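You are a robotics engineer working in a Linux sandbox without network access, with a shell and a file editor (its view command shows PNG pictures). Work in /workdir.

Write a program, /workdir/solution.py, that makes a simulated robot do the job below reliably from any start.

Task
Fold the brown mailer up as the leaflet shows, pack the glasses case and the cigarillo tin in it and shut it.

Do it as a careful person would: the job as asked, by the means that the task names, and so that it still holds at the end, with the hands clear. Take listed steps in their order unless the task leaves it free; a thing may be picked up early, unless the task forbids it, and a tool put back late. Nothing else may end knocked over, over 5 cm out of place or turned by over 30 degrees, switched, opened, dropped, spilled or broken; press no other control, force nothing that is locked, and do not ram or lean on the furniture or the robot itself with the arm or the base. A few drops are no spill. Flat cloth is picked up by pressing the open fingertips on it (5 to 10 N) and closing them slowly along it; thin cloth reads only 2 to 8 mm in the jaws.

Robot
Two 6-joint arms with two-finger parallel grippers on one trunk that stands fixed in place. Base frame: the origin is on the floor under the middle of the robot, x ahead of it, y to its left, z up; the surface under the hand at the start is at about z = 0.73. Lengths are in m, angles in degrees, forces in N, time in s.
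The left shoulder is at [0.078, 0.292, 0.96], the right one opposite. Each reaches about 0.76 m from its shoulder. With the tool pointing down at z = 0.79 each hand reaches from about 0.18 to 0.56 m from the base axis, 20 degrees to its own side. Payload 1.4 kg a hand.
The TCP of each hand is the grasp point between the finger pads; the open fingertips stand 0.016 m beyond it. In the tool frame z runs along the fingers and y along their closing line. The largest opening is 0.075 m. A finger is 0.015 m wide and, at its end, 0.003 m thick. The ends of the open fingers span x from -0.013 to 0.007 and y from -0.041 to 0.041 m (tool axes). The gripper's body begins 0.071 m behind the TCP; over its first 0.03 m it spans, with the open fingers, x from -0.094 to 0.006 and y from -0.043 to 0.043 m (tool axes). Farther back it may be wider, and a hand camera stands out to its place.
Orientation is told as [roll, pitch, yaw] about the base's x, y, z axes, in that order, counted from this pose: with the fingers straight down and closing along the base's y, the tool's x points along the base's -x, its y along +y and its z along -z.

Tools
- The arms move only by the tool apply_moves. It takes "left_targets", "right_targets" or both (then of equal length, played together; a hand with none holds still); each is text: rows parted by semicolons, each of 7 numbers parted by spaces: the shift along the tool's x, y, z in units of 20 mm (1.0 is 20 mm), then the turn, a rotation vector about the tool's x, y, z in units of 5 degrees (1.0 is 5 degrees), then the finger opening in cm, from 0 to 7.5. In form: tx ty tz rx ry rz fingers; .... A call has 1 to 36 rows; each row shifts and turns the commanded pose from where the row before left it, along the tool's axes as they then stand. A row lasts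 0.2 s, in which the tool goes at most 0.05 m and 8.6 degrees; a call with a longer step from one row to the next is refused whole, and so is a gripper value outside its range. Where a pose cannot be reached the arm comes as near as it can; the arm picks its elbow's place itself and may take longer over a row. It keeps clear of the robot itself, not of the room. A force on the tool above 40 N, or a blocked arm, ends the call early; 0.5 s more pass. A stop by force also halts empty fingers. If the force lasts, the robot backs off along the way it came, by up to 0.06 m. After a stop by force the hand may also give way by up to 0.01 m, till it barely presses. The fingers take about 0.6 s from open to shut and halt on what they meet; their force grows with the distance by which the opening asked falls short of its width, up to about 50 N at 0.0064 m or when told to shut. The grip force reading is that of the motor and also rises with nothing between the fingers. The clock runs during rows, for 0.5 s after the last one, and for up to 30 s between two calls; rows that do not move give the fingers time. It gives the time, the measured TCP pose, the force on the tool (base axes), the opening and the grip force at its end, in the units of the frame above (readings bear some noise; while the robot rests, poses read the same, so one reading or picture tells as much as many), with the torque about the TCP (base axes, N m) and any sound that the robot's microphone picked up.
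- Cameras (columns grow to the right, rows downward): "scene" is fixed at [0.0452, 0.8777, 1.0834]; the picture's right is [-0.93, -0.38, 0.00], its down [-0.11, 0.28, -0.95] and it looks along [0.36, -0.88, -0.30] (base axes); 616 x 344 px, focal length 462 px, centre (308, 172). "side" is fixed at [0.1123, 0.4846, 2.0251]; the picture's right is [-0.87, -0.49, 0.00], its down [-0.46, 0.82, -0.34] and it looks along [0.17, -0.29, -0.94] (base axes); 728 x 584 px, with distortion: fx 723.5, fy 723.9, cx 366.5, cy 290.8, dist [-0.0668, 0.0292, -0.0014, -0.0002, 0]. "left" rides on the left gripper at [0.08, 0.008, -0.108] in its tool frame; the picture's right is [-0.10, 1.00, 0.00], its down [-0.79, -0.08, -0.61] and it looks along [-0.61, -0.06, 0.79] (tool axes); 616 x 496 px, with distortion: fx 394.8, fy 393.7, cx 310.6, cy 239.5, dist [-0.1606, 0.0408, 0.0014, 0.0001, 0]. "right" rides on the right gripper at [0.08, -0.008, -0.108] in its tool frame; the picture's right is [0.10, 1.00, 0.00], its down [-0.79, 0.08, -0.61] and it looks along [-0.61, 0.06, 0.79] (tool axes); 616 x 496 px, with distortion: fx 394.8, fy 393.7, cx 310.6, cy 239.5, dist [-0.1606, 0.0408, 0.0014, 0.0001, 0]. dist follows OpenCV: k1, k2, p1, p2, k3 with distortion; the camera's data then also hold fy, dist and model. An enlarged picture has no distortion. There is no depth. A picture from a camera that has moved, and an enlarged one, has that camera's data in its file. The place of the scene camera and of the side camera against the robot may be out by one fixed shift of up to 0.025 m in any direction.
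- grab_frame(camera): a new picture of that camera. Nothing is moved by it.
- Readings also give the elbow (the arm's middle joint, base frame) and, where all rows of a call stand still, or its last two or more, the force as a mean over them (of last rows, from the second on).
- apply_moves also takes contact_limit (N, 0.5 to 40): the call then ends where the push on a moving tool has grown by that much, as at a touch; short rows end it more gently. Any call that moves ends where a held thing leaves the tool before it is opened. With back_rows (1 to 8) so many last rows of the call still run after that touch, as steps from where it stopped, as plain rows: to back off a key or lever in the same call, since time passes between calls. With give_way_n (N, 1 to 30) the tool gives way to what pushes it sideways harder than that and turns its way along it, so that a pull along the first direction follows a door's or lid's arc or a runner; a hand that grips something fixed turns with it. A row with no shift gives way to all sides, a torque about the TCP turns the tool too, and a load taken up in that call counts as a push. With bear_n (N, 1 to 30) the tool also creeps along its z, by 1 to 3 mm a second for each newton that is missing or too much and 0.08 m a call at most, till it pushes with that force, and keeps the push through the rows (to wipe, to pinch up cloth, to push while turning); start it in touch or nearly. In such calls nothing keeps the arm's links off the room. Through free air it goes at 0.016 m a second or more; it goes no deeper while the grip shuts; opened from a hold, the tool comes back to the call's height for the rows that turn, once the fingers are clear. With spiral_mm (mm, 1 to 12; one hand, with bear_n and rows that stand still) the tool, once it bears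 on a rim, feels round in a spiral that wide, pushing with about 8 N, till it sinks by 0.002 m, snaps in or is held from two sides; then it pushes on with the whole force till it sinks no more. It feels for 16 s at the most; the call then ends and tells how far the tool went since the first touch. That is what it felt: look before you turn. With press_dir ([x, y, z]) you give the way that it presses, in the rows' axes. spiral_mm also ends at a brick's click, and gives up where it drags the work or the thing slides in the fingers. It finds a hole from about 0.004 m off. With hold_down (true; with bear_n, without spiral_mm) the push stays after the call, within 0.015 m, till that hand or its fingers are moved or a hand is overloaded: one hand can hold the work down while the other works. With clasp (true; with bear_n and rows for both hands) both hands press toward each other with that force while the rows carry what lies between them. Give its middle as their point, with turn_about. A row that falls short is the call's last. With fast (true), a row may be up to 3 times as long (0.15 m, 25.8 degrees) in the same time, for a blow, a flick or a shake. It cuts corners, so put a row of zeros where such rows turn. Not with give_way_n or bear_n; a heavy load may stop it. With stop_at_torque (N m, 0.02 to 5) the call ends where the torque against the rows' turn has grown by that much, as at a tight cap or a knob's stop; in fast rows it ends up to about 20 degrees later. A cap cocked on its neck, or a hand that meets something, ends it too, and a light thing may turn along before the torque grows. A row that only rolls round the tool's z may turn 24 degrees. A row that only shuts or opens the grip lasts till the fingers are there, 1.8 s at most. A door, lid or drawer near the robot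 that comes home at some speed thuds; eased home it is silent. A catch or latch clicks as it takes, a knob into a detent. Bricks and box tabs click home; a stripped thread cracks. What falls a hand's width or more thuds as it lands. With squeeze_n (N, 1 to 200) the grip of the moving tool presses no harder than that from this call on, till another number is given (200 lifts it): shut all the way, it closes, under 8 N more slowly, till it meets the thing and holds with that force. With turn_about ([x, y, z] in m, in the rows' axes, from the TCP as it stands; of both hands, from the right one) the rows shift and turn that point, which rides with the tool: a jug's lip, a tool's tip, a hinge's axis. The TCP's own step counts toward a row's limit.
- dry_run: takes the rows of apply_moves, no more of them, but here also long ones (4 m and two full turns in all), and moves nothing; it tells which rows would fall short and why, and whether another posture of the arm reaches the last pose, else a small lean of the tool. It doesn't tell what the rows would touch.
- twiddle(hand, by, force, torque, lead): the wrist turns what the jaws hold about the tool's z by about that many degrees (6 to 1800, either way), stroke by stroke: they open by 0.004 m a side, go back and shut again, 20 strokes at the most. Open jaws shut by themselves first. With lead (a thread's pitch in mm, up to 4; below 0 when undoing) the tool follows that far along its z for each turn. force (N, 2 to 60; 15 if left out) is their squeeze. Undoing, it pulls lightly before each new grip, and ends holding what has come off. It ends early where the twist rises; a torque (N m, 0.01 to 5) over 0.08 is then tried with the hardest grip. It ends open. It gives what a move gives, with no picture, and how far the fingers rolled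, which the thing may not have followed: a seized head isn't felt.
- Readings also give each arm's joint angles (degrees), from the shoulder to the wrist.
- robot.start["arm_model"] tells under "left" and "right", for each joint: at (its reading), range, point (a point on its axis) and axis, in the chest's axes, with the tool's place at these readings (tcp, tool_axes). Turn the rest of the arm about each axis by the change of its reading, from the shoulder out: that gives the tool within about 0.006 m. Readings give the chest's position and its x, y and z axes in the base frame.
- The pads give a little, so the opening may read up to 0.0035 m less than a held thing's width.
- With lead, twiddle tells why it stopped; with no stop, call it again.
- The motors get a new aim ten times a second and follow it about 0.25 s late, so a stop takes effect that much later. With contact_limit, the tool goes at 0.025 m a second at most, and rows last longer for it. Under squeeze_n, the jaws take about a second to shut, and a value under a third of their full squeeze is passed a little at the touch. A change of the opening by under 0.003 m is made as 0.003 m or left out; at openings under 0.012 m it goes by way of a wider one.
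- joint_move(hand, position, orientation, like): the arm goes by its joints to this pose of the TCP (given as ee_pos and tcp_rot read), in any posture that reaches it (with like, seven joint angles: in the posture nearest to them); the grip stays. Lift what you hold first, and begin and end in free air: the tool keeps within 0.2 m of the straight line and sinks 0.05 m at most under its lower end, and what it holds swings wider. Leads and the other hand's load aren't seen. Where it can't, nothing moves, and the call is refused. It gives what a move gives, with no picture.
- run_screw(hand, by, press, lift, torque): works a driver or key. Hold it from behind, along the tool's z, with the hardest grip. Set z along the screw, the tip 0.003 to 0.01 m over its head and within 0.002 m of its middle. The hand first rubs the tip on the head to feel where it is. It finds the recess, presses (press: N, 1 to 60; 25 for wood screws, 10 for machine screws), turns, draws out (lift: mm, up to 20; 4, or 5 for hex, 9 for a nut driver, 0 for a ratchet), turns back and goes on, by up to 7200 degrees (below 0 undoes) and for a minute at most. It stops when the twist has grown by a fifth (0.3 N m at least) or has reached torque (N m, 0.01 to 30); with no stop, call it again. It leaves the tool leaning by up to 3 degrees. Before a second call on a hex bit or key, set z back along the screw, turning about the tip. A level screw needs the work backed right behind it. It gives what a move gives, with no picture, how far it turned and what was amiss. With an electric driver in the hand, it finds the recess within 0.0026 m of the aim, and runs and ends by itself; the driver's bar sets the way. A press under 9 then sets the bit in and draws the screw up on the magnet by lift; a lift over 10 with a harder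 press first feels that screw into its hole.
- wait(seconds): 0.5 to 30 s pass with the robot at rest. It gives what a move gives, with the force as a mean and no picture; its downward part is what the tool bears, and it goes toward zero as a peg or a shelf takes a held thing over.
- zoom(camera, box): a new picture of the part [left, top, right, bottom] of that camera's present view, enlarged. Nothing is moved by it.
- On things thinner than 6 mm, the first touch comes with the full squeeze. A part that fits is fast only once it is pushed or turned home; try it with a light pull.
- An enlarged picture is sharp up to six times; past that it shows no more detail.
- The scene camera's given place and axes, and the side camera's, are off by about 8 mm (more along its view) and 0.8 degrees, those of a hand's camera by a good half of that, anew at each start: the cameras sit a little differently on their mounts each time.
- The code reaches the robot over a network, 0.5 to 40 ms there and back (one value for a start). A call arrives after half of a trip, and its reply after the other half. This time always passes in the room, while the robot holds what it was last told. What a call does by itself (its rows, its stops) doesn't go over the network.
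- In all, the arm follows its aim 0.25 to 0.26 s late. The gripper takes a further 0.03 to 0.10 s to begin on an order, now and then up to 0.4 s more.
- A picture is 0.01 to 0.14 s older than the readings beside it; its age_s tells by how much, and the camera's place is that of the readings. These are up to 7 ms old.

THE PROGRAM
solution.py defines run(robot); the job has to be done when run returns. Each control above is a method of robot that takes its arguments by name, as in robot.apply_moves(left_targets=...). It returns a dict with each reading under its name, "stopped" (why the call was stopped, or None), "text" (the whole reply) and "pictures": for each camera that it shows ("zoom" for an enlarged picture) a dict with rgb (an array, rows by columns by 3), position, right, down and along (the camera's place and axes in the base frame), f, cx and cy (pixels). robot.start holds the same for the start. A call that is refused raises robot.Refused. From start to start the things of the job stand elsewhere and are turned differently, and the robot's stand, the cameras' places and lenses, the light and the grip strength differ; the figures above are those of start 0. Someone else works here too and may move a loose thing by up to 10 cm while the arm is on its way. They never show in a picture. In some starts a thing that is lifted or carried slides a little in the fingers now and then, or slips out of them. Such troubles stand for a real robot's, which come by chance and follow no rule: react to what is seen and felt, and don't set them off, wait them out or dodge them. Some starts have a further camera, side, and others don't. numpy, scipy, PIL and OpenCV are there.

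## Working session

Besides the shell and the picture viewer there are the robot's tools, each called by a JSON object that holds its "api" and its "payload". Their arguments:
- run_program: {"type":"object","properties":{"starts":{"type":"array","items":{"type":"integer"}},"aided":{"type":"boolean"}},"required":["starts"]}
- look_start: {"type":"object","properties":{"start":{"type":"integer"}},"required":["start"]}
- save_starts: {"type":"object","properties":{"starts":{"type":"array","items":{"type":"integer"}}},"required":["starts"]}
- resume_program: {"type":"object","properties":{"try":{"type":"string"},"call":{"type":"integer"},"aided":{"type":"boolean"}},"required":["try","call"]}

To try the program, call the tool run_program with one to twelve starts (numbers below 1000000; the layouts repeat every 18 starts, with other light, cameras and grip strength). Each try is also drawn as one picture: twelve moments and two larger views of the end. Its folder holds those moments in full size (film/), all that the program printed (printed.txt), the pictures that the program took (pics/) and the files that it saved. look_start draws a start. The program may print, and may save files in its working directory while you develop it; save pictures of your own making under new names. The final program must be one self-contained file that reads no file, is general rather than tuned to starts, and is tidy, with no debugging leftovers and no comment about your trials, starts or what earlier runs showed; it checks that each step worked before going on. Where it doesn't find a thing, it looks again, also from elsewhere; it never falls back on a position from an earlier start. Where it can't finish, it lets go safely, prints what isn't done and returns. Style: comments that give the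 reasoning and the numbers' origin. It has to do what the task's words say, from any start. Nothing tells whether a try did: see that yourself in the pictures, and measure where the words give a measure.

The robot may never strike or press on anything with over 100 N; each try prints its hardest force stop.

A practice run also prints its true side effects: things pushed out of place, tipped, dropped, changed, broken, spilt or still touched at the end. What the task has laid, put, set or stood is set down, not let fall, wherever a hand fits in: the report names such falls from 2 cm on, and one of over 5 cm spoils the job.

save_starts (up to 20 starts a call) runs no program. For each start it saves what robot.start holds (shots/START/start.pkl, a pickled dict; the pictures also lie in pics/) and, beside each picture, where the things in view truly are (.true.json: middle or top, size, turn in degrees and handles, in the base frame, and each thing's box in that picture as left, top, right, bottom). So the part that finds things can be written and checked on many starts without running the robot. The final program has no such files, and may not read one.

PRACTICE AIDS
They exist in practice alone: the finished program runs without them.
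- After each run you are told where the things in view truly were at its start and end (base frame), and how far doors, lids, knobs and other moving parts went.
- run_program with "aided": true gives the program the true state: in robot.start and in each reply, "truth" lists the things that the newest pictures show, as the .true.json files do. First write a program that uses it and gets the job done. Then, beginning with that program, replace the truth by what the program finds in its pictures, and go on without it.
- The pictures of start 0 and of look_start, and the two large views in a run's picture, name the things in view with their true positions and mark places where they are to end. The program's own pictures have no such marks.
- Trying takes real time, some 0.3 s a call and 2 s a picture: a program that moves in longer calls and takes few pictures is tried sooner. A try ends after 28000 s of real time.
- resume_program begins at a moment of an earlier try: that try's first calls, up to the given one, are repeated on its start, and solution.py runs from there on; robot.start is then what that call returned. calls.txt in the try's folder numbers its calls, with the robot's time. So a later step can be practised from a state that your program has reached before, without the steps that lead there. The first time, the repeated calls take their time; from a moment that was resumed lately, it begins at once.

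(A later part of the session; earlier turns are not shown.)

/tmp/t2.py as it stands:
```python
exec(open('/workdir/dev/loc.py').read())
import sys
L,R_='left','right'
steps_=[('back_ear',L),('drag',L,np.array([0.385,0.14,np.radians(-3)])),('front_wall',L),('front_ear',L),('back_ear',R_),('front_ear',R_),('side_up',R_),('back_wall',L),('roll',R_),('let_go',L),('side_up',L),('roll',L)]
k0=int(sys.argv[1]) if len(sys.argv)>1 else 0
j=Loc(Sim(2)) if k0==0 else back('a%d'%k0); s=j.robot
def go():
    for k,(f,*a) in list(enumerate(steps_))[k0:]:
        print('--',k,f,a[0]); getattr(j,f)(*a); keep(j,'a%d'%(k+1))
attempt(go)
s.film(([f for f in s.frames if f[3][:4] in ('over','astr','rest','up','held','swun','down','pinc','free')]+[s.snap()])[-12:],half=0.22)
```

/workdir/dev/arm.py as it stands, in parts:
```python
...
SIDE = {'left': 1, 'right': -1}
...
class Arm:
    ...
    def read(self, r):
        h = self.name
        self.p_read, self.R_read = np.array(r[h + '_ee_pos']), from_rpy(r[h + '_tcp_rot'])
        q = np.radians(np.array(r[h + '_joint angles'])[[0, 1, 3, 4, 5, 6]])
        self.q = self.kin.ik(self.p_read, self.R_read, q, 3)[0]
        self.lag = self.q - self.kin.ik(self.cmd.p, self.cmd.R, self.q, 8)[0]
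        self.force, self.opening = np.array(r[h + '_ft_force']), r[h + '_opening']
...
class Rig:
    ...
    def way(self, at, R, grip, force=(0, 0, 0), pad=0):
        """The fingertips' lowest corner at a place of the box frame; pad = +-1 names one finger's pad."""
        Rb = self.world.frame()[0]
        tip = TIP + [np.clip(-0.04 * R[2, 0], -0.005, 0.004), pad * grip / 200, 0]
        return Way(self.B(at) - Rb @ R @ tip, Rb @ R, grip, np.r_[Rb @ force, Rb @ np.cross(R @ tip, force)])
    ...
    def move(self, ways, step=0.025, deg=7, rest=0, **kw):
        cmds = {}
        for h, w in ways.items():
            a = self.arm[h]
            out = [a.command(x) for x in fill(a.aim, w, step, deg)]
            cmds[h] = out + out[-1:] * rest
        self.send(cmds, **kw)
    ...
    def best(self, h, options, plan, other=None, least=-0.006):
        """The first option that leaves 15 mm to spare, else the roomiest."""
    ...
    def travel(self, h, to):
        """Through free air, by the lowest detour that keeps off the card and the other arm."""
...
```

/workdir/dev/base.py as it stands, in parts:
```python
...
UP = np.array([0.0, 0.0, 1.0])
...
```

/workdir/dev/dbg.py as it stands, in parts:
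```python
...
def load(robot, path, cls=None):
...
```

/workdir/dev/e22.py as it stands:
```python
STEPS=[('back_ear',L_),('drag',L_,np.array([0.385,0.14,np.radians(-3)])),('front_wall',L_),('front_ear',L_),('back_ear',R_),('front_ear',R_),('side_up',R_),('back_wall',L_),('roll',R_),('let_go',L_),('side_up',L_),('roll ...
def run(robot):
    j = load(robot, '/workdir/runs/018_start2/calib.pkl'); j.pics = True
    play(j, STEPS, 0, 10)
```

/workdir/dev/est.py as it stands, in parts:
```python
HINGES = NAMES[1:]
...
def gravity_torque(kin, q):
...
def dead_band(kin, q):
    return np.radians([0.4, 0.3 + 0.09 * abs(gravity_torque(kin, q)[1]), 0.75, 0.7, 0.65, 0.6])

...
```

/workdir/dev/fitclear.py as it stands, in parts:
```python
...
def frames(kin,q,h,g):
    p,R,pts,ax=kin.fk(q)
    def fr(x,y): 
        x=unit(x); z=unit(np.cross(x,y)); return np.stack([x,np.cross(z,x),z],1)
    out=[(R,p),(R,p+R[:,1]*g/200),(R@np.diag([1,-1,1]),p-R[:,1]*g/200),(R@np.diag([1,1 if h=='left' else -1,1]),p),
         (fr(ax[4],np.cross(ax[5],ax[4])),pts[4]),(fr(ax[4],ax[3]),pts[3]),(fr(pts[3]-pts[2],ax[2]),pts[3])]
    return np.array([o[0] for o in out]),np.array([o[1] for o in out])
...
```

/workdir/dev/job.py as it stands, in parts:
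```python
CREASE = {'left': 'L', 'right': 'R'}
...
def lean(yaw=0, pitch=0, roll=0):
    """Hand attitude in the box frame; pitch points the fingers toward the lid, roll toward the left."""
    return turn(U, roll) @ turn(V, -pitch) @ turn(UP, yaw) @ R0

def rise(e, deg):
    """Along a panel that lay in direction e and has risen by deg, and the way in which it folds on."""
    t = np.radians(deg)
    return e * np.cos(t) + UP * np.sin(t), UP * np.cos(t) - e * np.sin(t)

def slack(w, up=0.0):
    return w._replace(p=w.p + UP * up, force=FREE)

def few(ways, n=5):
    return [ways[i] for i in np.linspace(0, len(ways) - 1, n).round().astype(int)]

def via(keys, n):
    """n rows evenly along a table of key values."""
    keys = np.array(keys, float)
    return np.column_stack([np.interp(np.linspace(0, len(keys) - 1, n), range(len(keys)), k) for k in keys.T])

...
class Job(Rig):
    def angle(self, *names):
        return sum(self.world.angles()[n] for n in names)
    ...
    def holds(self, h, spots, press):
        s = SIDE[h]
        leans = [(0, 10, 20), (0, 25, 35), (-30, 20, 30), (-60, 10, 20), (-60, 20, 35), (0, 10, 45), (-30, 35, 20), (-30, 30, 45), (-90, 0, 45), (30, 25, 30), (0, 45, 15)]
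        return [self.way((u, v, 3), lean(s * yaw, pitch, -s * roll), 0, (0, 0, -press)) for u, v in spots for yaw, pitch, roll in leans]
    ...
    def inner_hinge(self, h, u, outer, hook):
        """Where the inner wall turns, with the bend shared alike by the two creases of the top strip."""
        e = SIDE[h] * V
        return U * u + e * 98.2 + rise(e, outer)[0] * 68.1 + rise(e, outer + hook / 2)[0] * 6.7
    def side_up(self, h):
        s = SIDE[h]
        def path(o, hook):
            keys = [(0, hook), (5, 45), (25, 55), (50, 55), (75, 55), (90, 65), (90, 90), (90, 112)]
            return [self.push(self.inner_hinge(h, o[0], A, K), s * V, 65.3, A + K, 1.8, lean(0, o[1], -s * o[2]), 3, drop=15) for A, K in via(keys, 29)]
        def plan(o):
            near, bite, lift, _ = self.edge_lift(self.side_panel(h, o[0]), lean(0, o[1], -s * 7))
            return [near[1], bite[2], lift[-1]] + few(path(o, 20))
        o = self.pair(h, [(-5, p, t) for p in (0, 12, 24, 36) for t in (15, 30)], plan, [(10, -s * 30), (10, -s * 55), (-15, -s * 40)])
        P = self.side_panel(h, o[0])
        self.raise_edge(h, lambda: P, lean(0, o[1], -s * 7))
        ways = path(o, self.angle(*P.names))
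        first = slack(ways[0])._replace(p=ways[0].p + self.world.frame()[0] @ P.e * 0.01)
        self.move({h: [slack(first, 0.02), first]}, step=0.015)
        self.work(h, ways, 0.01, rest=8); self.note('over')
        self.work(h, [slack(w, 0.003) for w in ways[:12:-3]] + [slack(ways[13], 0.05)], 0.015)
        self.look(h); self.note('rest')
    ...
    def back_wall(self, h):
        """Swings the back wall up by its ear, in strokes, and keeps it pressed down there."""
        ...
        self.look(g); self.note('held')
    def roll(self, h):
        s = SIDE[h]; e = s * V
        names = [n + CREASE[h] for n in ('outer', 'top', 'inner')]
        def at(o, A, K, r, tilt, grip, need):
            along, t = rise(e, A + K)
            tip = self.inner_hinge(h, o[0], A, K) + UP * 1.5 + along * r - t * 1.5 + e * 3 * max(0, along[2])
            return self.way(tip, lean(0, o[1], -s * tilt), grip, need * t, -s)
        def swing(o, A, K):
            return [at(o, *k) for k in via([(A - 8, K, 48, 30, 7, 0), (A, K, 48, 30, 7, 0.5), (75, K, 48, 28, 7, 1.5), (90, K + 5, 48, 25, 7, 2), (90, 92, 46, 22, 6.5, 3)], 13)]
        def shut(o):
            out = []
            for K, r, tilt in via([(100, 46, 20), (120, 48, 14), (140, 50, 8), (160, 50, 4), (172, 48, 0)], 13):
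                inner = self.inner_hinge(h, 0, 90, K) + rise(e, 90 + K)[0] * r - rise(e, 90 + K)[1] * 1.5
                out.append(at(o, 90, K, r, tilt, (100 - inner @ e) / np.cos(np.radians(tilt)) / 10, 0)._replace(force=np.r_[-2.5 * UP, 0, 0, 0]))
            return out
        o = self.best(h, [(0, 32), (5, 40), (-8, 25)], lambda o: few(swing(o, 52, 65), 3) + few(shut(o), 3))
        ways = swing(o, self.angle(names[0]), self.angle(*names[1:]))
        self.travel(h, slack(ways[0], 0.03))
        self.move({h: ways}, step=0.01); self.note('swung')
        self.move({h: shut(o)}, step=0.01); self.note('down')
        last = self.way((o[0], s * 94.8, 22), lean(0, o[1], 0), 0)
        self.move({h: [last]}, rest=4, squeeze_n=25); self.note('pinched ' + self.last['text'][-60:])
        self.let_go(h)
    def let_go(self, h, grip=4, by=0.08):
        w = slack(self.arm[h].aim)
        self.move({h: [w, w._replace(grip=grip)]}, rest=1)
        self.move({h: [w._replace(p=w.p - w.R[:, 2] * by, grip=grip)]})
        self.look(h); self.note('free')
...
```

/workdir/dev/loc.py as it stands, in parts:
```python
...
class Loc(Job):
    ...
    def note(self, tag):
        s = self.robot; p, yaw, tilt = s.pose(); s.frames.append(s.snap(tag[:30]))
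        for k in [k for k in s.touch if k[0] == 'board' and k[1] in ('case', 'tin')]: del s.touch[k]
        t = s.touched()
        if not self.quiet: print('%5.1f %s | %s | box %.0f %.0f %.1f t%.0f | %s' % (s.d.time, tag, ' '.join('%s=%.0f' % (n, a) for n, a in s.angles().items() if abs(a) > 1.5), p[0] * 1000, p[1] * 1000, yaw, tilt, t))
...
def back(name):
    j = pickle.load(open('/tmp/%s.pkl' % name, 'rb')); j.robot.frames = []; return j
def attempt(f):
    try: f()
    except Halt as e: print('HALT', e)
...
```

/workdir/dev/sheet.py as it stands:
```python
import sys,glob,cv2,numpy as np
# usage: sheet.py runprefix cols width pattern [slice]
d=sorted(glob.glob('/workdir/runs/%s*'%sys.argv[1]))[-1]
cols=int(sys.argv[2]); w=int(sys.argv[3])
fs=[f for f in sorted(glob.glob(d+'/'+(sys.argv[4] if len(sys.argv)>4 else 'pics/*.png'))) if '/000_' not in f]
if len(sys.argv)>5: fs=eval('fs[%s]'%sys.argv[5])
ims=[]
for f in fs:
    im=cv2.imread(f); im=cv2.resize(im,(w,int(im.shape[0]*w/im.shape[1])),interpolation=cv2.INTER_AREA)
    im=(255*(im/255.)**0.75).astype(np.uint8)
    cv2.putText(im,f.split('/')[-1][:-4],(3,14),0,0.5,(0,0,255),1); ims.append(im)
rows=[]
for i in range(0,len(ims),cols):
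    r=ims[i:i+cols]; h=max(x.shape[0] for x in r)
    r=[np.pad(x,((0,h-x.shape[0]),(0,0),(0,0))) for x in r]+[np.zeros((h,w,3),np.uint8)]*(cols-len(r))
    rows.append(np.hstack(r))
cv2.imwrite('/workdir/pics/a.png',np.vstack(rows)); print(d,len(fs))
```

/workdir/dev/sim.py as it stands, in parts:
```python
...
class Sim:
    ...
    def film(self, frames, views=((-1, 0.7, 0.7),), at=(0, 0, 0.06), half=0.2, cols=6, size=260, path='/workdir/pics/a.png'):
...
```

```bash
cd /workdir && python3 - <<'E'
s=open('dev/job.py').read()
s=s.replace("(30, 25, 30), (0, 45, 15)]","(30, 25, 30), (0, 45, 15), (0, 25, 20), (-30, 20, 15), (0, 25, 5)]")
s=s.replace("[(10, -s * 30), (10, -s * 55), (-15, -s * 40)])","[(10, -s * 30), (10, -s * 55), (-12, -s * 20), (-12, -s * 45)])")
open('dev/job.py','w').write(s)
s=open('dev/est.py').read()
s=s.replace("0.3 + 0.09 * abs(gravity_torque(kin, q)[1])","0.15 + 0.13 * abs(gravity_torque(kin, q)[1])")
open('dev/est.py','w').write(s)
E
python3 /tmp/t2.py 10| sed 's/fearL=8. bearL=.. fearR=.. bearR=..//' | cut -c1-330 | grep -v -e astride
cd dev; sed -i 's#018_start2/calib.pkl#030_start2/s4.pkl#; s/play(j, STEPS, 0, 10)/play(j, STEPS, 4, 12)/' e22.py; ./mk.sh base.py vis.py body.py est.py arm.py job.py dbg.py e22.py
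```

```text
-- 10 side_up left
232.3 pair 0.006 (-5, 36, 30) hold [ -9. -43.   5.] [  4. -25.  27.] | front=81 back=81  outerR=89 topR=67 innerR=101 | box 414 143 -3.8 t0 | 
246.5 lifted | front=81 back=81 fearL=86 bearL=88 topL=27 innerL=37 fearR=90 bearR=90 outerR=89 topR=67 innerR=101 | box 414 142 -3.9 t0 | fearR/outerR:1.2 fearR/innerR:2.0 bearR/outerR:0.4 bearR/topR:8.3 bearR/innerR:4.5 base/Rfm0:51.6 Lfp0/table:18.0 innerL/Lfp0:7.5
248.6 let go | front=81 back=81 fearL=86 bearL=88 topL=2 innerL=10 fearR=90 bearR=90 outerR=89 topR=67 innerR=101 | box 414 142 -3.9 t0 | base/Rfm0:24.9 fearR/outerR:1.0 fearR/innerR:1.6 bearR/outerR:0.3 bearR/topR:8.3 bearR/innerR:3.9 innerL/Lfp0:5.2
261.9 over | front=81 back=81 fearL=86 bearL=88 outerL=42 topL=64 innerL=38 fearR=90 bearR=90 outerR=89 topR=67 innerR=101 | box 398 143 4.9 t0 | base/Rfm0:58.4 fearR/outerR:1.1 fearR/innerR:1.8 bearR/outerR:0.4 bearR/topR:9.0 bearR/innerR:4.1 innerL/Lfp0:2.7 innerL/Lfp1:2.5 fearL/outerL:0.2 bearL/outerL:0.1 innerL/Lfp2:6.0 inne
265.6 rest | front=81 back=81 fearL=86 bearL=88 outerL=49 topL=36 innerL=14 fearR=90 bearR=90 outerR=89 topR=67 innerR=101 | box 397 143 5.0 t0 | base/Rfm0:31.3 fearR/outerR:1.1 fearR/innerR:1.7 bearR/outerR:0.3 bearR/topR:9.1 bearR/innerR:4.1 innerL/Lfp3:5.2 innerL/Lfp2:5.1
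-- 11 roll left
265.6 best 0.019 (5, 40) | front=81 back=81 fearL=86 bearL=88 outerL=49 topL=36 innerL=14 fearR=90 bearR=90 outerR=89 topR=67 innerR=101 | box 397 143 5.0 t0 | 
272.0 swung | front=81 back=81 fearL=86 bearL=88 outerL=40 topL=41 innerL=19 fearR=90 bearR=90 outerR=89 topR=67 innerR=101 | box 394 137 6.5 t0 | base/Rfm0:52.7 fearR/outerR:1.1 fearR/innerR:1.8 bearR/outerR:0.4 bearR/topR:9.1 bearR/innerR:4.1 innerL/Lfm0:1.3 innerL/Lfp0:14.4 Lfp0/topL:7.6 innerL/L50:4.1
275.1 down | front=80 back=76 fearL=86 bearL=82 outerL=41 topL=57 innerL=14 fearR=90 bearR=89 outerR=89 topR=52 innerR=103 | box 420 122 3.7 t0 | base/Rfm0:70.2 fearR/outerR:1.3 fearR/innerR:1.9 bearR/outerR:2.2 bearR/topR:52.9 bearR/innerR:39.3 Lfp0/topL:72.2 innerL/L50:66.3 bearL/Lfm0:48.0 bearL/outerL:77.3 base/Rfp0:36.0 inne
276.6 pinched  | front=80 back=77 fearL=86 bearL=88 outerL=27 topL=54 innerL=18 fearR=90 bearR=89 outerR=89 topR=53 innerR=103 | box 421 116 5.9 t0 | base/Rfm0:26.1 fearR/outerR:1.1 fearR/innerR:2.3 bearR/outerR:2.1 bearR/topR:53.6 bearR/innerR:40.1 innerL/Lfp0:8.1 innerL/L50:22.3 innerL/Lfp1:8.1 innerL/Lfp2:10.8 innerL/Lfp3:14.
279.0 free | front=80 back=78 fearL=86 bearL=88 outerL=49 topL=37 innerL=14 fearR=90 bearR=89 outerR=89 topR=56 innerR=103 | box 420 115 6.6 t0 | base/Rfm0:55.1 fearR/outerR:1.9 fearR/innerR:3.5 bearR/outerR:1.5 bearR/topR:48.2 bearR/innerR:34.4 innerL/Lfp0:11.1 innerL/Lfp1:7.8 innerL/Lfp2:7.6 innerL/Lfp3:12.4 innerL/Lfm0:7.1 in
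```

```bash
cd /workdir/dev; sed -i 's/play(j, STEPS, 4, 12)/play(j, STEPS, 4, 10)/' e22.py; ./mk.sh base.py vis.py body.py est.py arm.py job.py dbg.py e22.py
```

```text
(no output)
```

{"api": "resume_program", "payload": {"try": "030_start2", "call": 82, "aided": true}}

```text
start 2: the program ran to its end; ended at 282 s after 104 calls; force stops 0; side effects: parcel right inner is still touched; picture: runs/032_start2/film.png
truly, at the start (base frame, m): brown mailer middle [0.346, 0.14, 0.731], turned -106.0 degrees; glasses case middle [0.405, -0.208, 0.748], turned -117.0 degrees; brown mailer inside top [0.35, 0.138, 0.733], turned -106.0 degrees; cigarillo tin middle [0.483, -0.248, 0.747], turned -117.0 degrees; brown mailer left outer wall middle [0.383, 0.267, 0.731], turned to -0.0 degrees (shut 90.0, open 0.0); brown mailer front wall middle [0.257, 0.165, 0.731], turned to 0.0 degrees (shut 90.0, open 0.0); brown mailer left front ear middle [0.291, 0.281, 0.731], turned to -0.0 degrees (shut 90.0, open 0.0); brown mailer back wall middle [0.435, 0.114, 0.731], turned to -0.0 degrees (shut 90.0, open 0.0); brown mailer left wall top middle [0.393, 0.303, 0.731], turned to 0.0 degrees (shut 90.0, open 0.0); brown mailer left back ear middle [0.468, 0.231, 0.731], turned to 0.0 degrees (shut 90.0, open 0.0); brown mailer left inner wall middle [0.403, 0.338, 0.731], turned to 0.0 degrees (shut 90.0, open 0.0); brown mailer right outer wall middle [0.309, 0.012, 0.731], turned to -0.0 degrees (shut 90.0, open 0.0); brown mailer right front ear middle [0.224, 0.048, 0.731], turned to -0.0 degrees (shut 90.0, open 0.0); brown mailer right back ear middle [0.4, -0.002, 0.731], turned to 0.0 degrees (shut 90.0, open 0.0); brown mailer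 lid middle [0.523, 0.088, 0.731], turned to -0.0 degrees (shut 90.0, open 0.0); brown mailer left lid wing middle [0.554, 0.196, 0.731], turned to 0.0 degrees (shut 90.0, open 0.0)
truly, at the end (base frame, m): brown mailer middle [0.376, 0.145, 0.731], turned -94.0 degrees; glasses case middle [0.405, -0.208, 0.748], turned -117.0 degrees; brown mailer inside top [0.38, 0.145, 0.733], turned -94.0 degrees; cigarillo tin middle [0.483, -0.248, 0.747], turned -117.0 degrees; brown mailer right inner wall middle [0.37, 0.049, 0.811], turned to 87.0 degrees (shut 90.0, open 0.0); brown mailer left front ear middle [0.345, 0.246, 0.768], turned to 82.2 degrees (shut 90.0, open 0.0); brown mailer right wall top middle [0.368, 0.019, 0.797], turned to 7.6 degrees (shut 90.0, open 0.0); brown mailer right front ear middle [0.331, 0.05, 0.768], turned to 83.6 degrees (shut 90.0, open 0.0); brown mailer right outer wall middle [0.369, 0.033, 0.763], turned to 66.0 degrees (shut 90.0, open 0.0); brown mailer left outer wall middle [0.386, 0.277, 0.732], turned to 0.1 degrees (shut 90.0, open 0.0); brown mailer left back ear middle [0.452, 0.237, 0.772], turned to 86.6 degrees (shut 90.0, open 0.0); brown mailer front wall middle [0.312, 0.15, 0.765], turned to 80.2 degrees (shut 90.0, open 0.0); brown mailer right back ear middle [0.438, 0.045, 0.772], turned to 88.8 degrees (shut 90.0, open 0.0); brown mailer left wall top middle [0.388, 0.315, 0.732], turned to -0.0 degrees (shut 90.0, open 0.0); brown mailer left inner wall middle [0.391, 0.351, 0.732], turned to -0.0 degrees (shut 90.0, open 0.0); brown mailer back wall middle [0.462, 0.139, 0.753], turned to 38.1 degrees (shut 90.0, open 0.0)
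truly, parts that move: brown mailer left outer wall turns from 90 (shut) to 0 (open) degrees: -0 at the start, -0 to 0.1 on the way, 0.1 at the end; brown mailer front wall turns from 90 (shut) to 0 (open) degrees: 0 at the start, 0 to 82.3 on the way, 80.2 at the end; brown mailer left front ear turns from 90 (shut) to 0 (open) degrees: -0 at the start, -0 to 82.3 on the way, 82.2 at the end; brown mailer back wall turns from 90 (shut) to 0 (open) degrees: -0 at the start, -0 to 89.6 on the way, 38.1 at the end; brown mailer left wall top turns from 90 (shut) to 0 (open) degrees: 0 at the start, 0 to 0 on the way, -0 at the end; brown mailer left back ear turns from 90 (shut) to 0 (open) degrees: 0 at the start, 0 to 91.1 on the way, 86.6 at the end; brown mailer left inner wall turns from 90 (shut) to 0 (open) degrees: 0 at the start, 0 to 0 on the way, -0 at the end; brown mailer right outer wall turns from 90 (shut) to 0 (open) degrees: -0 at the start, -0 to 91.3 on the way, 66 at the end
 topR=5 lid=-2 box [0.379, 0.142, 0.731] -3.0 t0 | [77. 94. 35.] F[-4.  0.  0.] [-12.  -8.   9.] F[-4. -4. 24.]
247.4 #158 up | bearL=90 front=79 fearL=82 back=80 fearR=81 bearR=89 outerR=46 topR=5 box [0.379, 0.142, 0.731] -3.0 t0 | [36. 94. 36.] F[-1.  1.  7.] [-12.  -8.   9.] F[-4. -4. 24.]
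249.8 #161 rest | bearL=87 front=79 fearR=81 fearL=82 outerR=46 back=30 bearR=89 topR=5 box [0.379, 0.143, 0.731] -3.0 t0 | [59. 93. 43.] F[-2. -0.  0.] [-11.  -9.   9.] F[-3. -4. 25.]
249.8 #162 best 0.021 -12 | bearL=87 front=79 fearR=81 fearL=82 outerR=46 back=30 bearR=89 topR=5 box [0.379, 0.143, 0.731] -3.0 t0 | [59. 93. 43.] F[-2. -0.  0.] [-11.  -9.   9.] F[-3. -4. 25.]
251.6 #163 astride | bearL=87 front=79 fearR=81 back=30 outerR=46 bearR=89 fearL=82 lid=-2 topR=5 box [0.379, 0.143, 0.731] -3.0 t0 | [81. 93. 33.] F[-4. -0.  0.] [-11.  -9.   9.] F[-4. -5. 26.]
257.4 #166 up | bearL=90 front=79 fearL=82 back=90 fearR=81 bearR=89 outerR=46 topR=5 box [0.379, 0.143, 0.731] -3.0 t0 | [32. 93. 32.] F[0. 0. 6.] [-11.  -9.   9.] F[-3. -5. 25.]
261.3 #170 held | bearL=90 fearL=82 lid=-2 back=87 front=79 fearR=81 box [0.379, 0.143, 0.731] -3.0 t0 | [34. 94. 33.] F[ 1. -1.  6.] [ -4.  -8. 116.] F[-1.  0. -1.]
SAVED s8 at call 171
-- 8 roll right
261.3 #171 best 0.041 (0, 32) | bearL=90 fearL=82 lid=-2 back=87 front=79 fearR=81 box [0.379, 0.143, 0.731] -3.0 t0 | [34. 94. 33.] F[ 1. -1.  6.] [ -4.  -8. 116.] F[-1.  0. -1.]
270.0 #173 swung | bearL=90 innerR=102 topR=12 outerR=81 fearR=87 bearR=89 fearL=82 back=87 box [0.379, 0.143, 0.731] -3.0 t0 | [34. 94. 34.] F[ 1. -1.  5.] [ -0. -84.  55.] F[-2. -3.  1.]
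273.7 #175 down | innerR=109 bearL=90 topR=7 outerR=91 fearR=106 bearR=116 fearL=82 front=80 box [0.379, 0.143, 0.731] -2.0 t0 | [34. 96. 34.] F[1. 0. 4.] [  4. -72.  57.] F[-8. -7. 17.]
275.2 #177 pinched , 0.0, 0.0004], [0.0, 1.0, 0.0002], [-0.0004, -0.0002, 1.0]] | innerR=115 bearL=90 topR=2 outerR=91 fearR=103 bearR=112 fearL=82 front=80 box [0.38, 0.143, 0.731] -2.0 t0 | [34. 96. 34.] F[1. 0. 5.] [  4. -75.  57.] F[-5. -1. 14.]
278.2 #181 free | bearL=91 innerR=87 fearL=82 topR=8 fearR=84 outerR=66 back=87 bearR=89 box [0.377, 0.145, 0.731] -4.0 t0 | [34. 94. 34.] F[ 0. -0.  7.] [-34. -95.  96.] F[1. 2. 0.]
SAVED s9 at call 182
-- 9 let_go left
281.7 #185 free | innerR=87 fearL=82 topR=8 fearR=84 outerR=66 bearL=87 front=80 bearR=89 back=38 box [0.376, 0.145, 0.731] -4.0 t0 | [-19.  92.  92.] F[ 2.  0. -1.] [-33. -96.  95.] F[ 2.  1. -0.]
SAVED s10 at call 186
```

```bash
cd /workdir && cut -c1-200 runs/032_start2/printed.txt | grep -v -e best -e astride | head -32; python3 dev/sheet.py 032 4 400 'pics/*zoom*.png' '-8:'; python3 - <<'E'
import pickle
d=pickle.load(open('/workdir/runs/032_start2/s9.pkl','rb'))
for t in d['last']['truth']: print(t)
E
```

```text
-- 4 back_ear right
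126.3 #82 pair 0.016 (88, 12, 10, 3) hold [34. 20.  4.] [-20.  -9.   3.] | fearL=82 front=82 fearR=-8 bearL=86 box [0.38, 0.142, 0.731] -4.0 t0 | [-20.  94.  97.] F[ 0.  0. -1.] [ 28. -16.   4.] F[-0.
147.0 #96 lifted | bearR=42 bearL=86 front=82 fearL=82 box [0.38, 0.142, 0.731] -4.0 t0 | [32. 20.  4.] F[ 0.  2. 20.] [ 91. -97.  43.] F[-5. -7.  2.]
148.5 #98 let go | bearR=16 bearL=86 front=82 fearL=82 fearR=-8 box [0.38, 0.142, 0.731] -4.0 t0 | [32. 20.  3.] F[ 0.  1. 20.] [  87. -125.   32.] F[ 4.  3. -1.]
158.4 #101 over | bearR=156 bearL=86 front=82 fearL=82 fearR=-8 box [0.38, 0.142, 0.731] -4.0 t0 | [31. 20.  3.] F[-0.  1. 20.] [ 94. -41.  24.] F[-4. -3.  1.]
160.7 #104 rest | bearR=89 bearL=86 front=82 fearL=82 fearR=-8 box [0.38, 0.142, 0.731] -4.0 t0 | [31. 20.  3.] F[-1.  1. 21.] [ 94. -86.  84.] F[-1. -0. -1.]
SAVED s5 at call 105
-- 5 front_ear right
160.7 #105 pair 0.016 (15, 50) hold [34. 20.  4.] [-20.  -9.   3.] | bearR=89 bearL=86 front=82 fearL=82 fearR=-8 box [0.38, 0.142, 0.731] -4.0 t0 | [31. 20.  3.] F[-1.  1. 21.] [ 94. -86.  84.] F[-1.
176.7 #114 over | fearR=146 front=77 bearL=86 fearL=82 bearR=89 box [0.38, 0.141, 0.731] -4.0 t0 | [30. 20.  3.] F[-0.  1. 20.] [-41. -51.  40.] F[-1.  0. -2.]
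181.6 #118 rest | fearR=81 bearL=86 front=80 fearL=82 bearR=89 box [0.38, 0.141, 0.731] -4.0 t0 | [29. 21.  3.] F[-1.  0. 21.] [-19. -94.  96.] F[-0.  0. -1.]
SAVED s6 at call 119
-- 6 side_up right
181.6 #119 pair 0.016 (-5, 0, 15) hold [14. 30.  4.] [-20.  -9.   3.] | fearR=81 bearL=86 front=80 fearL=82 bearR=89 box [0.38, 0.141, 0.731] -4.0 t0 | [29. 21.  3.] F[-1.  0. 21.] [-19. -94.  96.] F[
198.8 #131 lifted | innerR=56 fearL=82 front=80 fearR=81 topR=16 bearL=86 bearR=89 box [0.38, 0.141, 0.731] -4.0 t0 | [ 8. 29.  3.] F[-0.  2. 20.] [  -3. -155.   70.] F[-1. -4.  4.]
201.0 #133 let go | innerR=24 topR=2 fearL=82 front=80 bearL=86 fearR=81 bearR=89 box [0.38, 0.141, 0.731] -4.0 t0 | [ 8. 30.  3.] F[ 2.  1. 21.] [  -7. -212.   41.] F[ 2.  3. -2.]
213.4 #136 over | innerR=110 topR=16 outerR=87 fearR=89 fearL=82 front=79 bearL=86 bearR=89 box [0.38, 0.141, 0.731] -4.0 t0 | [ 8. 29.  3.] F[-1.  0. 20.] [ -6. -36.  55.] F[-1.  1.  3.]
217.2 #139 rest | fearL=82 front=79 innerR=58 bearL=86 topR=5 fearR=81 outerR=46 bearR=89 box [0.38, 0.141, 0.731] -4.0 t0 | [ 8. 29.  3.] F[-1. -0. 20.] [  -1. -106.  163.] F[-1.  0. -1.]
SAVED s7 at call 140
-- 7 back_wall left
217.2 #140 pair 0.016 -12 hold [-8. -8.  6.] [  3. -40.  52.] | fearL=82 front=79 innerR=58 bearL=86 topR=5 fearR=81 outerR=46 bearR=89 box [0.38, 0.141, 0.731] -4.0 t0 | [ 8. 29.  3.] F[-1. -0. 20.] 
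237.0 #150 up | bearL=90 front=79 fearL=82 fearR=81 back=60 outerR=46 bearR=89 topR=5 box [0.379, 0.142, 0.731] -3.0 t0 | [50. 95. 37.] F[ 5.  0. -4.] [-13.  -9.   7.] F[-3. -4. 25.]
239.6 #153 rest | bearL=87 front=79 fearR=81 outerR=46 back=20 fearL=82 bearR=89 topR=5 innerR=58 box [0.379, 0.142, 0.731] -3.0 t0 | [81. 92. 45.] F[-3.  0.  2.] [-12.  -8.   9.] F[-3. -5. 25.]
247.4 #158 up | bearL=90 front=79 fearL=82 back=80 fearR=81 bearR=89 outerR=46 topR=5 box [0.379, 0.142, 0.731] -3.0 t0 | [36. 94. 36.] F[-1.  1.  7.] [-12.  -8.   9.] F[-4. -4. 24.]
249.8 #161 rest | bearL=87 front=79 fearR=81 fearL=82 outerR=46 back=30 bearR=89 topR=5 box [0.379, 0.143, 0.731] -3.0 t0 | [59. 93. 43.] F[-2. -0.  0.] [-11.  -9.   9.] F[-3. -4. 25.]
257.4 #166 up | bearL=90 front=79 fearL=82 back=90 fearR=81 bearR=89 outerR=46 topR=5 box [0.379, 0.143, 0.731] -3.0 t0 | [32. 93. 32.] F[0. 0. 6.] [-11.  -9.   9.] F[-3. -5. 25.]
261.3 #170 held | bearL=90 fearL=82 lid=-2 back=87 front=79 fearR=81 box [0.379, 0.143, 0.731] -3.0 t0 | [34. 94. 33.] F[ 1. -1.  6.] [ -4.  -8. 116.] F[-1.  0. -1.]
SAVED s8 at call 171
-- 8 roll right
270.0 #173 swung | bearL=90 innerR=102 topR=12 outerR=81 fearR=87 bearR=89 fearL=82 back=87 box [0.379, 0.143, 0.731] -3.0 t0 | [34. 94. 34.] F[ 1. -1.  5.] [ -0. -84.  55.] F[-2. -3.  1.]
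273.7 #175 down | innerR=109 bearL=90 topR=7 outerR=91 fearR=106 bearR=116 fearL=82 front=80 box [0.379, 0.143, 0.731] -2.0 t0 | [34. 96. 34.] F[1. 0. 4.] [  4. -72.  57.] F[-8. -7. 17.]
275.2 #177 pinched , 0.0, 0.0004], [0.0, 1.0, 0.0002], [-0.0004, -0.0002, 1.0]] | innerR=115 bearL=90 topR=2 outerR=91 fearR=103 bearR=112 fearL=82 front=80 box [0.38, 0.143, 0.731] -2.0 t0 | [34. 96.
/workdir/runs/032_start2 8
{'name': 'brown mailer', 'centre': [0.377, 0.145, 0.731], 'size': [0.196, 0.118, 0.003], 'yaw': -94.0, 'tilt': 0, 'foot_top_z': [0.73, 0.733]}
{'name': 'glasses case', 'centre': [0.405, -0.208, 0.748], 'size': [0.135, 0.052, 0.021], 'yaw': -117.0, 'tilt': 0, 'foot_top_z': [0.738, 0.759]}
{'name': 'brown mailer inside', 'top': [0.381, 0.145, 0.733], 'size': [0.152, 0.091], 'yaw': -94.0}
{'name': 'cigarillo tin', 'centre': [0.483, -0.248, 0.747], 'size': [0.105, 0.048, 0.018], 'yaw': -117.0, 'tilt': 0, 'foot_top_z': [0.738, 0.756]}
{'name': 'brown mailer left back ear', 'centre': [0.418, 0.237, 0.766], 'handles': [[0.397, 0.238, 0.763]], 'moves': 'turns', 'axis': [0.06, 0.0, 1.0], 'pivot': [0.444, 0.235, 0.766], 'now': 91.1, 'shut_open': [90.0, 0.0]}
{'name': 'brown mailer right inner wall', 'centre': [0.37, 0.05, 0.812], 'handles': [[0.371, 0.074, 0.82]], 'moves': 'turns', 'axis': [-1.0, 0.07, 0.0], 'pivot': [0.367, 0.018, 0.8], 'now': 86.6, 'shut_open': [90.0, 0.0]}
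{'name': 'brown mailer left front ear', 'centre': [0.345, 0.246, 0.768], 'handles': [[0.366, 0.247, 0.768]], 'moves': 'turns', 'axis': [0.17, -0.01, -0.99], 'pivot': [0.319, 0.244, 0.766], 'now': 82.2, 'shut_open': [90.0, 0.0]}
{'name': 'brown mailer left outer wall', 'centre': [0.386, 0.277, 0.732], 'moves': 'turns', 'axis': [1.0, -0.07, 0.0], 'pivot': [0.384, 0.243, 0.731], 'now': 0.1, 'shut_open': [90.0, 0.0]}
{'name': 'brown mailer right wall top', 'centre': [0.367, 0.019, 0.797], 'moves': 'turns', 'axis': [-1.0, 0.07, 0.0], 'pivot': [0.368, 0.02, 0.794], 'now': 7.6, 'shut_open': [90.0, 0.0]}
{'name': 'brown mailer right front ear', 'centre': [0.331, 0.05, 0.768], 'handles': [[0.352, 0.047, 0.768]], 'moves': 'turns', 'axis': [-0.17, 0.01, 0.99], 'pivot': [0.305, 0.055, 0.766], 'now': 83.8, 'shut_open': [90.0, 0.0]}
{'name': 'brown mailer right outer wall', 'centre': [0.369, 0.033, 0.763], 'moves': 'turns', 'axis': [-1.0, 0.07, 0.0], 'pivot': [0.37, 0.047, 0.732], 'now': 66.5, 'shut_open': [90.0, 0.0]}
{'name': 'brown mailer left wall top', 'centre': [0.389, 0.315, 0.732], 'moves': 'turns', 'axis': [1.0, -0.07, 0.0], 'pivot': [0.389, 0.311, 0.732], 'now': -0.0, 'shut_open': [90.0, 0.0]}
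{'name': 'brown mailer left lid wing', 'centre': [0.453, 0.252, 0.857], 'handles': [[0.456, 0.278, 0.868]], 'moves': 'turns', 'axis': [0.09, -0.01, 1.0], 'pivot': [0.451, 0.227, 0.855], 'now': 0.0, 'shut_open': [90.0, 0.0]}
{'name': 'brown mailer back wall', 'centre': [0.437, 0.141, 0.766], 'moves': 'turns', 'axis': [-0.07, -1.0, 0.0], 'pivot': [0.435, 0.141, 0.731], 'now': 86.6, 'shut_open': [90.0, 0.0]}
{'name': 'brown mailer right back ear', 'centre': [0.404, 0.047, 0.766], 'handles': [[0.383, 0.049, 0.763]], 'moves': 'turns', 'axis': [-0.06, 0.0, -1.0], 'pivot': [0.431, 0.046, 0.766], 'now': 88.9, 'shut_open': [90.0, 0.0]}
{'name': 'brown mailer right lid wing', 'centre': [0.437, 0.028, 0.857], 'handles': [[0.436, 0.002, 0.868]], 'moves': 'turns', 'axis': [-0.09, 0.01, -1.0], 'pivot': [0.438, 0.053, 0.855], 'now': 0.0, 'shut_open': [90.0, 0.0]}
```

View /workdir/pics/a.png

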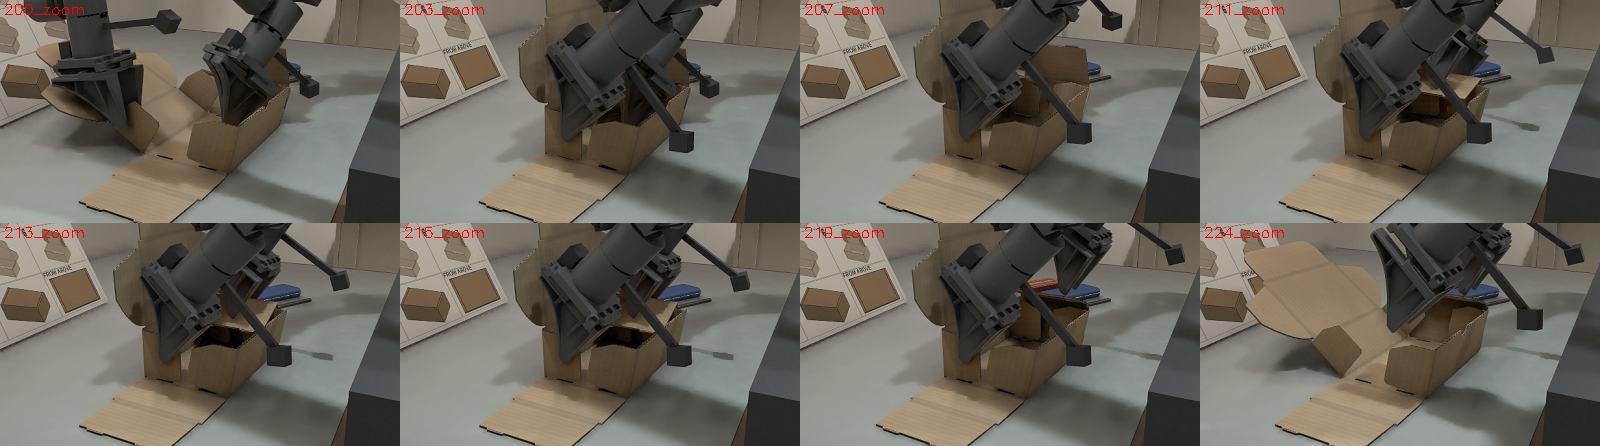

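```bash
cd /workdir
python3 - <<'E'
s=open('dev/job.py').read()
a=s.index("    def roll(self, h):"); b=s.index("    def let_go(self")
s=s[:a]+'''    def roll(self, h):
        s = SIDE[h]; e = s * V
        names = [n + CREASE[h] for n in ('outer', 'top', 'inner')]
        def at(o, v, z, tilt, grip, inward, down):
            return self.way((o[0], s * v, z), lean(0, o[1], -s * tilt), grip, -e * inward - UP * down, s)
        def swing(o, A, K):
            out = []
            for a, k, r, need in via([(A - 12, K, 20, 0), (A, K, 20, 1), ((A + 82) / 2, 66, 22, 3), (82, 70, 28, 3)], 10):
                along, t = rise(e, a + k)
                p = self.inner_hinge(h, 0, a, 10) + UP * 1.5 + along * r - t * 1.5
                out.append(at(o, p @ e + 33, p[2] - 30, 42, 4.5, need, 0))
            return out
        keys = [(56.5, 42, 4.5, 4, 0), (57, 28, 4.8, 4, 2), (56, 14, 4.8, 3.5, 3), (50, 5, 4.4, 3, 3), (42, 0, 3.6, 2, 4), (32, 0, 2.6, 1, 5), (24, 0, 1.6, 0, 3)]
        shut = lambda o: [at(o, 99.7, *k) for k in via(keys, 19)]
        o = self.best(h, [(0, 32), (5, 40), (-8, 25)], lambda o: few(swing(o, 48, 63), 3) + few(shut(o), 3))
        ways = swing(o, self.angle(names[0]), self.angle(*names[1:]))
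        self.travel(h, slack(ways[0], 0.02))
        self.move({h: ways + shut(o)[:1]}, step=0.01); self.note('swung')
        for k in range(1, 19, 6):
            self.move({h: shut(o)[k:k + 6]}, step=0.01); self.note('down')
        last = self.way((o[0], s * 94.8, 22), lean(0, o[1], 0), 0)
        self.move({h: [last]}, rest=4, squeeze_n=50); self.note('pinched ' + ' '.join(l for l in self.last['text'].split('\\n') if 'click' in l))
        self.let_go(h)
'''+s[b:]
open('dev/job.py','w').write(s)
E
cat > /tmp/t3.py <<'E'
exec(open('/workdir/dev/loc.py').read())
fr=[]
for top,inner in ((1.3,0.9),(0.9,1.3)):
    j=back('a6'); s=j.robot; j.quiet=True
    s.k0[HINGES.index('topR')]*=top; s.k0[HINGES.index('innerR')]*=inner
    def go():
        j.side_up('right'); j.back_wall('left'); j.quiet=False; s.frames=[]; j.roll('right')
    attempt(go); fr+=s.frames[1:]
s.film(fr,half=0.16,views=((-1,-0.15,0.5),),at=(0,-0.06,0.07))
E
python3 /tmp/t3.py | sed 's/bearL[^ ]*//g; s/fearL=..//; s/  */ /g' | cut -c1-300
```

```text
212.7 best 0.044 (0, 32) | front=79 back=89 fearR=86 bearR=89 outerR=51 innerR=60 | box 412 144 -2.5 t0 | 
219.3 swung | front=79 back=89 fearR=91 bearR=97 outerR=90 topR=14 innerR=68 | box 414 149 -1.1 t0 | innerR/Rfp0:0.4 Rfm0/topR:12.8 fearR/outerR:0.8 bearR/outerR:9.7 innerR/Rfm0:13.6
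221.0 down | front=79 back=89 fearR=90 bearR=92 outerR=90 topR=9 innerR=66 | box 414 150 -0.8 t0 | fearR/outerR:0.8 bearR/outerR:10.7 innerR/Rfm0:16.7
222.7 down | front=79 back=90 fearR=90 bearR=90 outerR=90 topR=13 innerR=75 | box 414 150 -0.7 t0 | fearR/outerR:0.5 bearR/outerR:4.2 innerR/Rfm0:16.3 innerR/Rfp0:1.0
224.4 down | front=79 back=90 fearR=90 bearR=92 outerR=90 topR=18 innerR=74 | box 414 150 -0.7 t0 | bearR/outerR:4.7 innerR/Rfp0:1.2 innerR/Rfm0:29.4 fearR/outerR:0.5
226.1 pinched | front=79 back=90 fearR=90 bearR=92 outerR=90 topR=21 innerR=83 | box 414 150 -0.6 t0 | fearR/outerR:0.5 bearR/outerR:5.3 innerR/Rfm0:29.1 innerR/Rfp0:0.5
228.5 free | front=79 back=90 fearR=86 bearR=89 outerR=65 topR=8 innerR=81 | box 414 149 -0.3 t0 | fearR/outerR:0.7 bearR/outerR:4.5 innerR/Rfm0:18.9 innerR/Rfp0:2.1
213.7 best 0.044 (0, 32) | front=79 back=89 fearR=86 bearR=89 outerR=50 topR=46 innerR=12 | box 412 144 -2.6 t0 | 
220.9 swung | front=80 back=89 fearR=93 bearR=94 outerR=90 topR=65 innerR=15 | box 413 145 -1.1 t0 | innerR/Rfp0:0.6 Rfm0/topR:9.4 innerR/Rfm0:9.9 fearR/outerR:0.1 fearR/topR:4.6 bearR/outerR:6.9
222.6 down | front=80 back=89 fearR=94 bearR=92 outerR=90 topR=68 innerR=15 | box 413 146 -0.7 t0 | fearR/topR:11.1 bearR/outerR:8.6 innerR/Rfm0:14.0
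224.3 down | front=80 back=89 fearR=94 bearR=90 outerR=90 topR=73 innerR=15 | box 413 146 -0.7 t0 | fearR/topR:8.4 bearR/outerR:3.6 innerR/Rfm0:14.8 innerR/Rfp0:0.1
226.0 down | front=81 back=89 fearR=96 bearR=91 outerR=90 topR=83 innerR=21 | box 413 146 -0.6 t0 | fearR/topR:27.9 bearR/outerR:4.1 innerR/Rfm0:26.1 fearR/innerR:3.3
227.7 pinched | front=82 back=89 fearR=95 bearR=90 outerR=90 topR=83 innerR=32 | box 413 146 -0.4 t0 | fearR/topR:27.5 fearR/innerR:9.6 bearR/outerR:4.8 innerR/Rfm0:23.1
230.1 free | front=79 back=88 fearR=86 bearR=89 outerR=66 topR=68 innerR=20 | box 413 145 0.0 t0 | fearR/topR:15.7 fearR/innerR:9.9 bearR/outerR:1.2 innerR/Rfm0:9.4 fearR/outerR:1.9 innerR/Rfp0:1.7
```

View /workdir/pics/a.png

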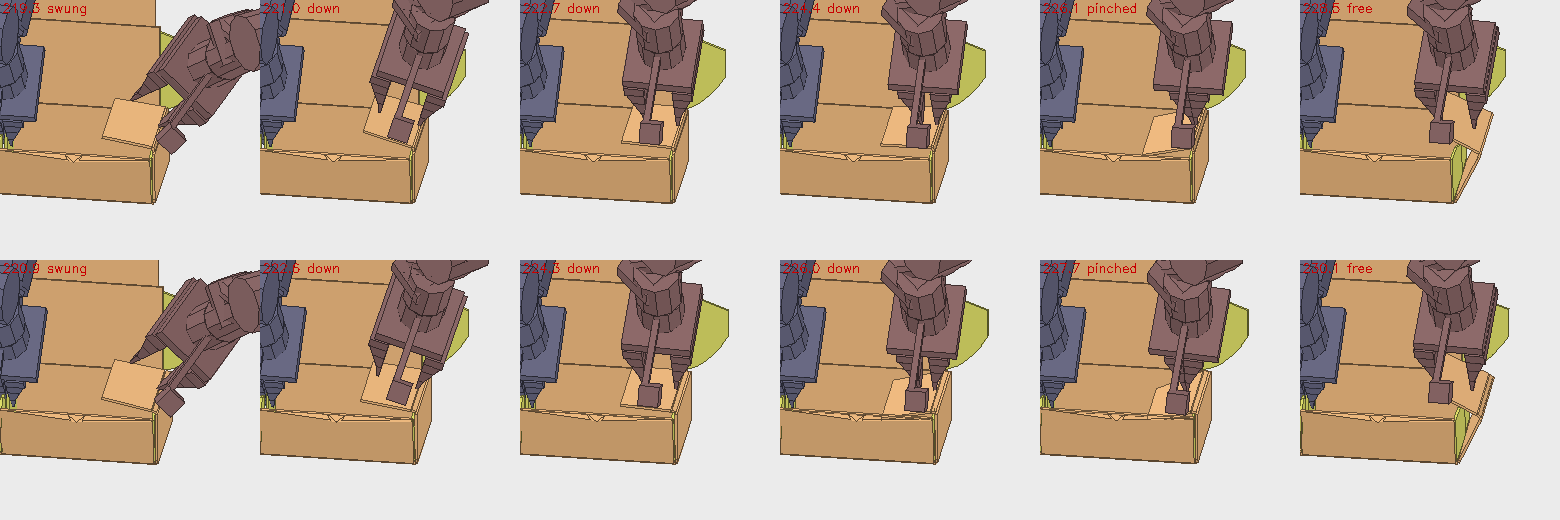

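```bash
cd /workdir && python3 - <<'E'
s=open('dev/job.py').read()
s=s.replace("""via([(A - 12, K, 20, 0), (A, K, 20, 1), ((A + 82) / 2, 66, 22, 3), (82, 70, 28, 3)], 10)""","""via([(A - 12, K, 20, 0), (A, K, 20, 0.3), ((A + 82) / 2, 66, 22, 2), (82, 70, 28, 2.7)], 10)""")
s=s.replace("""out.append(at(o, p @ e + 33, p[2] - 30, 42, 4.5, need, 0))""","""out.append(at(o, p @ e + 42, p[2] - 42, 45, 6, -need * t @ e, -need * t[2]))""")
s=s.replace("""[(56.5, 42, 4.5, 4, 0), (57, 28, 4.8, 4, 2), (56, 14, 4.8, 3.5, 3), (50, 5, 4.4, 3, 3), (42, 0, 3.6, 2, 4), (32, 0, 2.6, 1, 5), (24, 0, 1.6, 0, 3)]""","""[(47, 45, 6, 2.5, 2), (48, 30, 5.4, 3, 2.5), (47, 15, 4.8, 3, 3), (43, 5, 4, 2.5, 4), (36, 0, 3.2, 2, 5), (29, 0, 2.4, 1, 5), (24, 0, 1.6, 0, 3)]""")
open('dev/job.py','w').write(s)
E
python3 /tmp/t3.py | sed 's/bearL[^ ]*//g; s/fearL=..//; s/  */ /g' | cut -c1-300
```

```text
212.7 best 0.044 (0, 32) | front=79 back=89 fearR=86 bearR=89 outerR=51 innerR=60 | box 412 144 -2.5 t0 | 
219.5 swung | front=79 back=90 fearR=90 bearR=90 outerR=90 topR=5 innerR=72 | box 412 144 -2.2 t0 | innerR/Rfp0:1.4 fearR/outerR:0.3 outerR/Rfm0:3.8 bearR/outerR:1.0
221.2 down | front=79 back=90 fearR=90 bearR=90 outerR=90 topR=16 innerR=99 | box 412 144 -2.1 t0 | fearR/outerR:0.5 outerR/Rfm0:6.3 innerR/Rfp0:2.8 bearR/outerR:3.1
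222.9 down | front=80 back=90 fearR=90 bearR=90 outerR=90 topR=20 innerR=129 | box 412 144 -1.7 t0 | fearR/outerR:2.7 bearR/outerR:2.4 outerR/Rfm0:8.0 innerR/Rfp0:3.6 fearR/innerR:5.4 outerR/Rfm1:1.9
224.6 down | front=80 back=89 fearR=90 bearR=91 outerR=90 topR=44 innerR=126 | box 412 144 -1.5 t0 | fearR/outerR:48.4 bearR/outerR:24.6 outerR/Rfm1:27.0 innerR/Rfp0:8.5 fearR/innerR:58.3 bearR/innerR:6.7 outerR/Rfm2:18.2 fearR/topR:10.0
226.3 pinched click | front=80 back=90 fearR=90 bearR=90 outerR=90 topR=56 innerR=124 | box 412 145 -1.4 t0 | fearR/outerR:54.1 fearR/topR:33.4 fearR/innerR:55.0 bearR/outerR:89.9 bearR/innerR:80.0 outerR/Rfm1:27.4 outerR/Rfm2:17.1 innerR/Rfp0:42.7 outerR/Rfm0:41.6 innerR/Rfp1:18.5 innerR/Rfp2:31.8
228.7 free | front=80 back=90 fearR=90 bearR=90 outerR=90 topR=46 innerR=121 | box 412 145 -1.3 t0 | fearR/outerR:32.1 fearR/topR:27.4 fearR/innerR:37.5 bearR/outerR:37.2 bearR/innerR:56.8 outerR/Rfm0:30.0 outerR/Rfm1:20.5 outerR/Rfm2:7.9 innerR/Rfp0:32.9 innerR/Rfp1:17.9 innerR/Rfp2:3.6
213.7 best 0.044 (0, 32) | front=79 back=89 fearR=86 bearR=89 outerR=50 topR=46 innerR=12 | box 412 144 -2.6 t0 | 
221.1 swung | front=79 back=90 fearR=92 bearR=90 outerR=90 topR=54 innerR=17 | box 412 144 -2.3 t0 | innerR/Rfp0:1.4 fearR/outerR:0.1 outerR/Rfm0:3.7 fearR/topR:1.5 bearR/outerR:0.7
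222.8 down | front=81 back=90 fearR=94 bearR=90 outerR=90 topR=76 innerR=34 | box 412 145 -2.2 t0 | fearR/topR:25.3 outerR/Rfm0:9.0 bearR/outerR:4.2 innerR/Rfp0:4.2
224.5 down | front=82 back=89 fearR=93 bearR=90 outerR=90 topR=83 innerR=63 | box 412 145 -1.8 t0 | fearR/topR:30.2 outerR/Rfm0:12.3 innerR/Rfp0:7.2 bearR/outerR:3.3 fearR/innerR:13.3 outerR/Rfm1:7.5
226.2 down | front=83 back=87 fearR=92 bearR=91 outerR=90 topR=90 innerR=80 | box 412 145 -1.2 t0 | fearR/topR:25.6 fearR/innerR:10.3 bearR/outerR:13.1 outerR/Rfm1:33.9 innerR/Rfp0:6.3 outerR/Rfm0:7.0 outerR/Rfm2:39.3
227.9 pinched click | front=84 back=86 fearR=90 bearR=90 outerR=90 topR=91 innerR=89 | box 412 146 -1.2 t0 | fearR/topR:9.2 bearR/outerR:9.3 outerR/Rfm1:50.6 outerR/Rfm2:15.1 fearR/outerR:11.3 fearR/innerR:8.1 bearR/innerR:9.2 outerR/Rfm0:20.0 innerR/Rfp0:28.5 innerR/Rfp1:36.7
230.3 free | front=84 back=87 fearR=90 bearR=90 outerR=89 topR=90 innerR=78 | box 412 145 -1.2 t0 | fearR/topR:5.1 outerR/Rfm0:10.9 outerR/Rfm1:37.4 outerR/Rfm2:11.6 innerR/Rfp0:13.1 innerR/Rfp1:36.6 fearR/outerR:1.0 fearR/innerR:1.8
```

```bash
cd /workdir/dev; sed -i 's#030_start2/s4.pkl#032_start2/s8.pkl#; s/play(j, STEPS, 4, 10)/play(j, STEPS, 8, 10)/' e22.py; ./mk.sh base.py vis.py body.py est.py arm.py job.py dbg.py e22.py
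```

```text
(no output)
```

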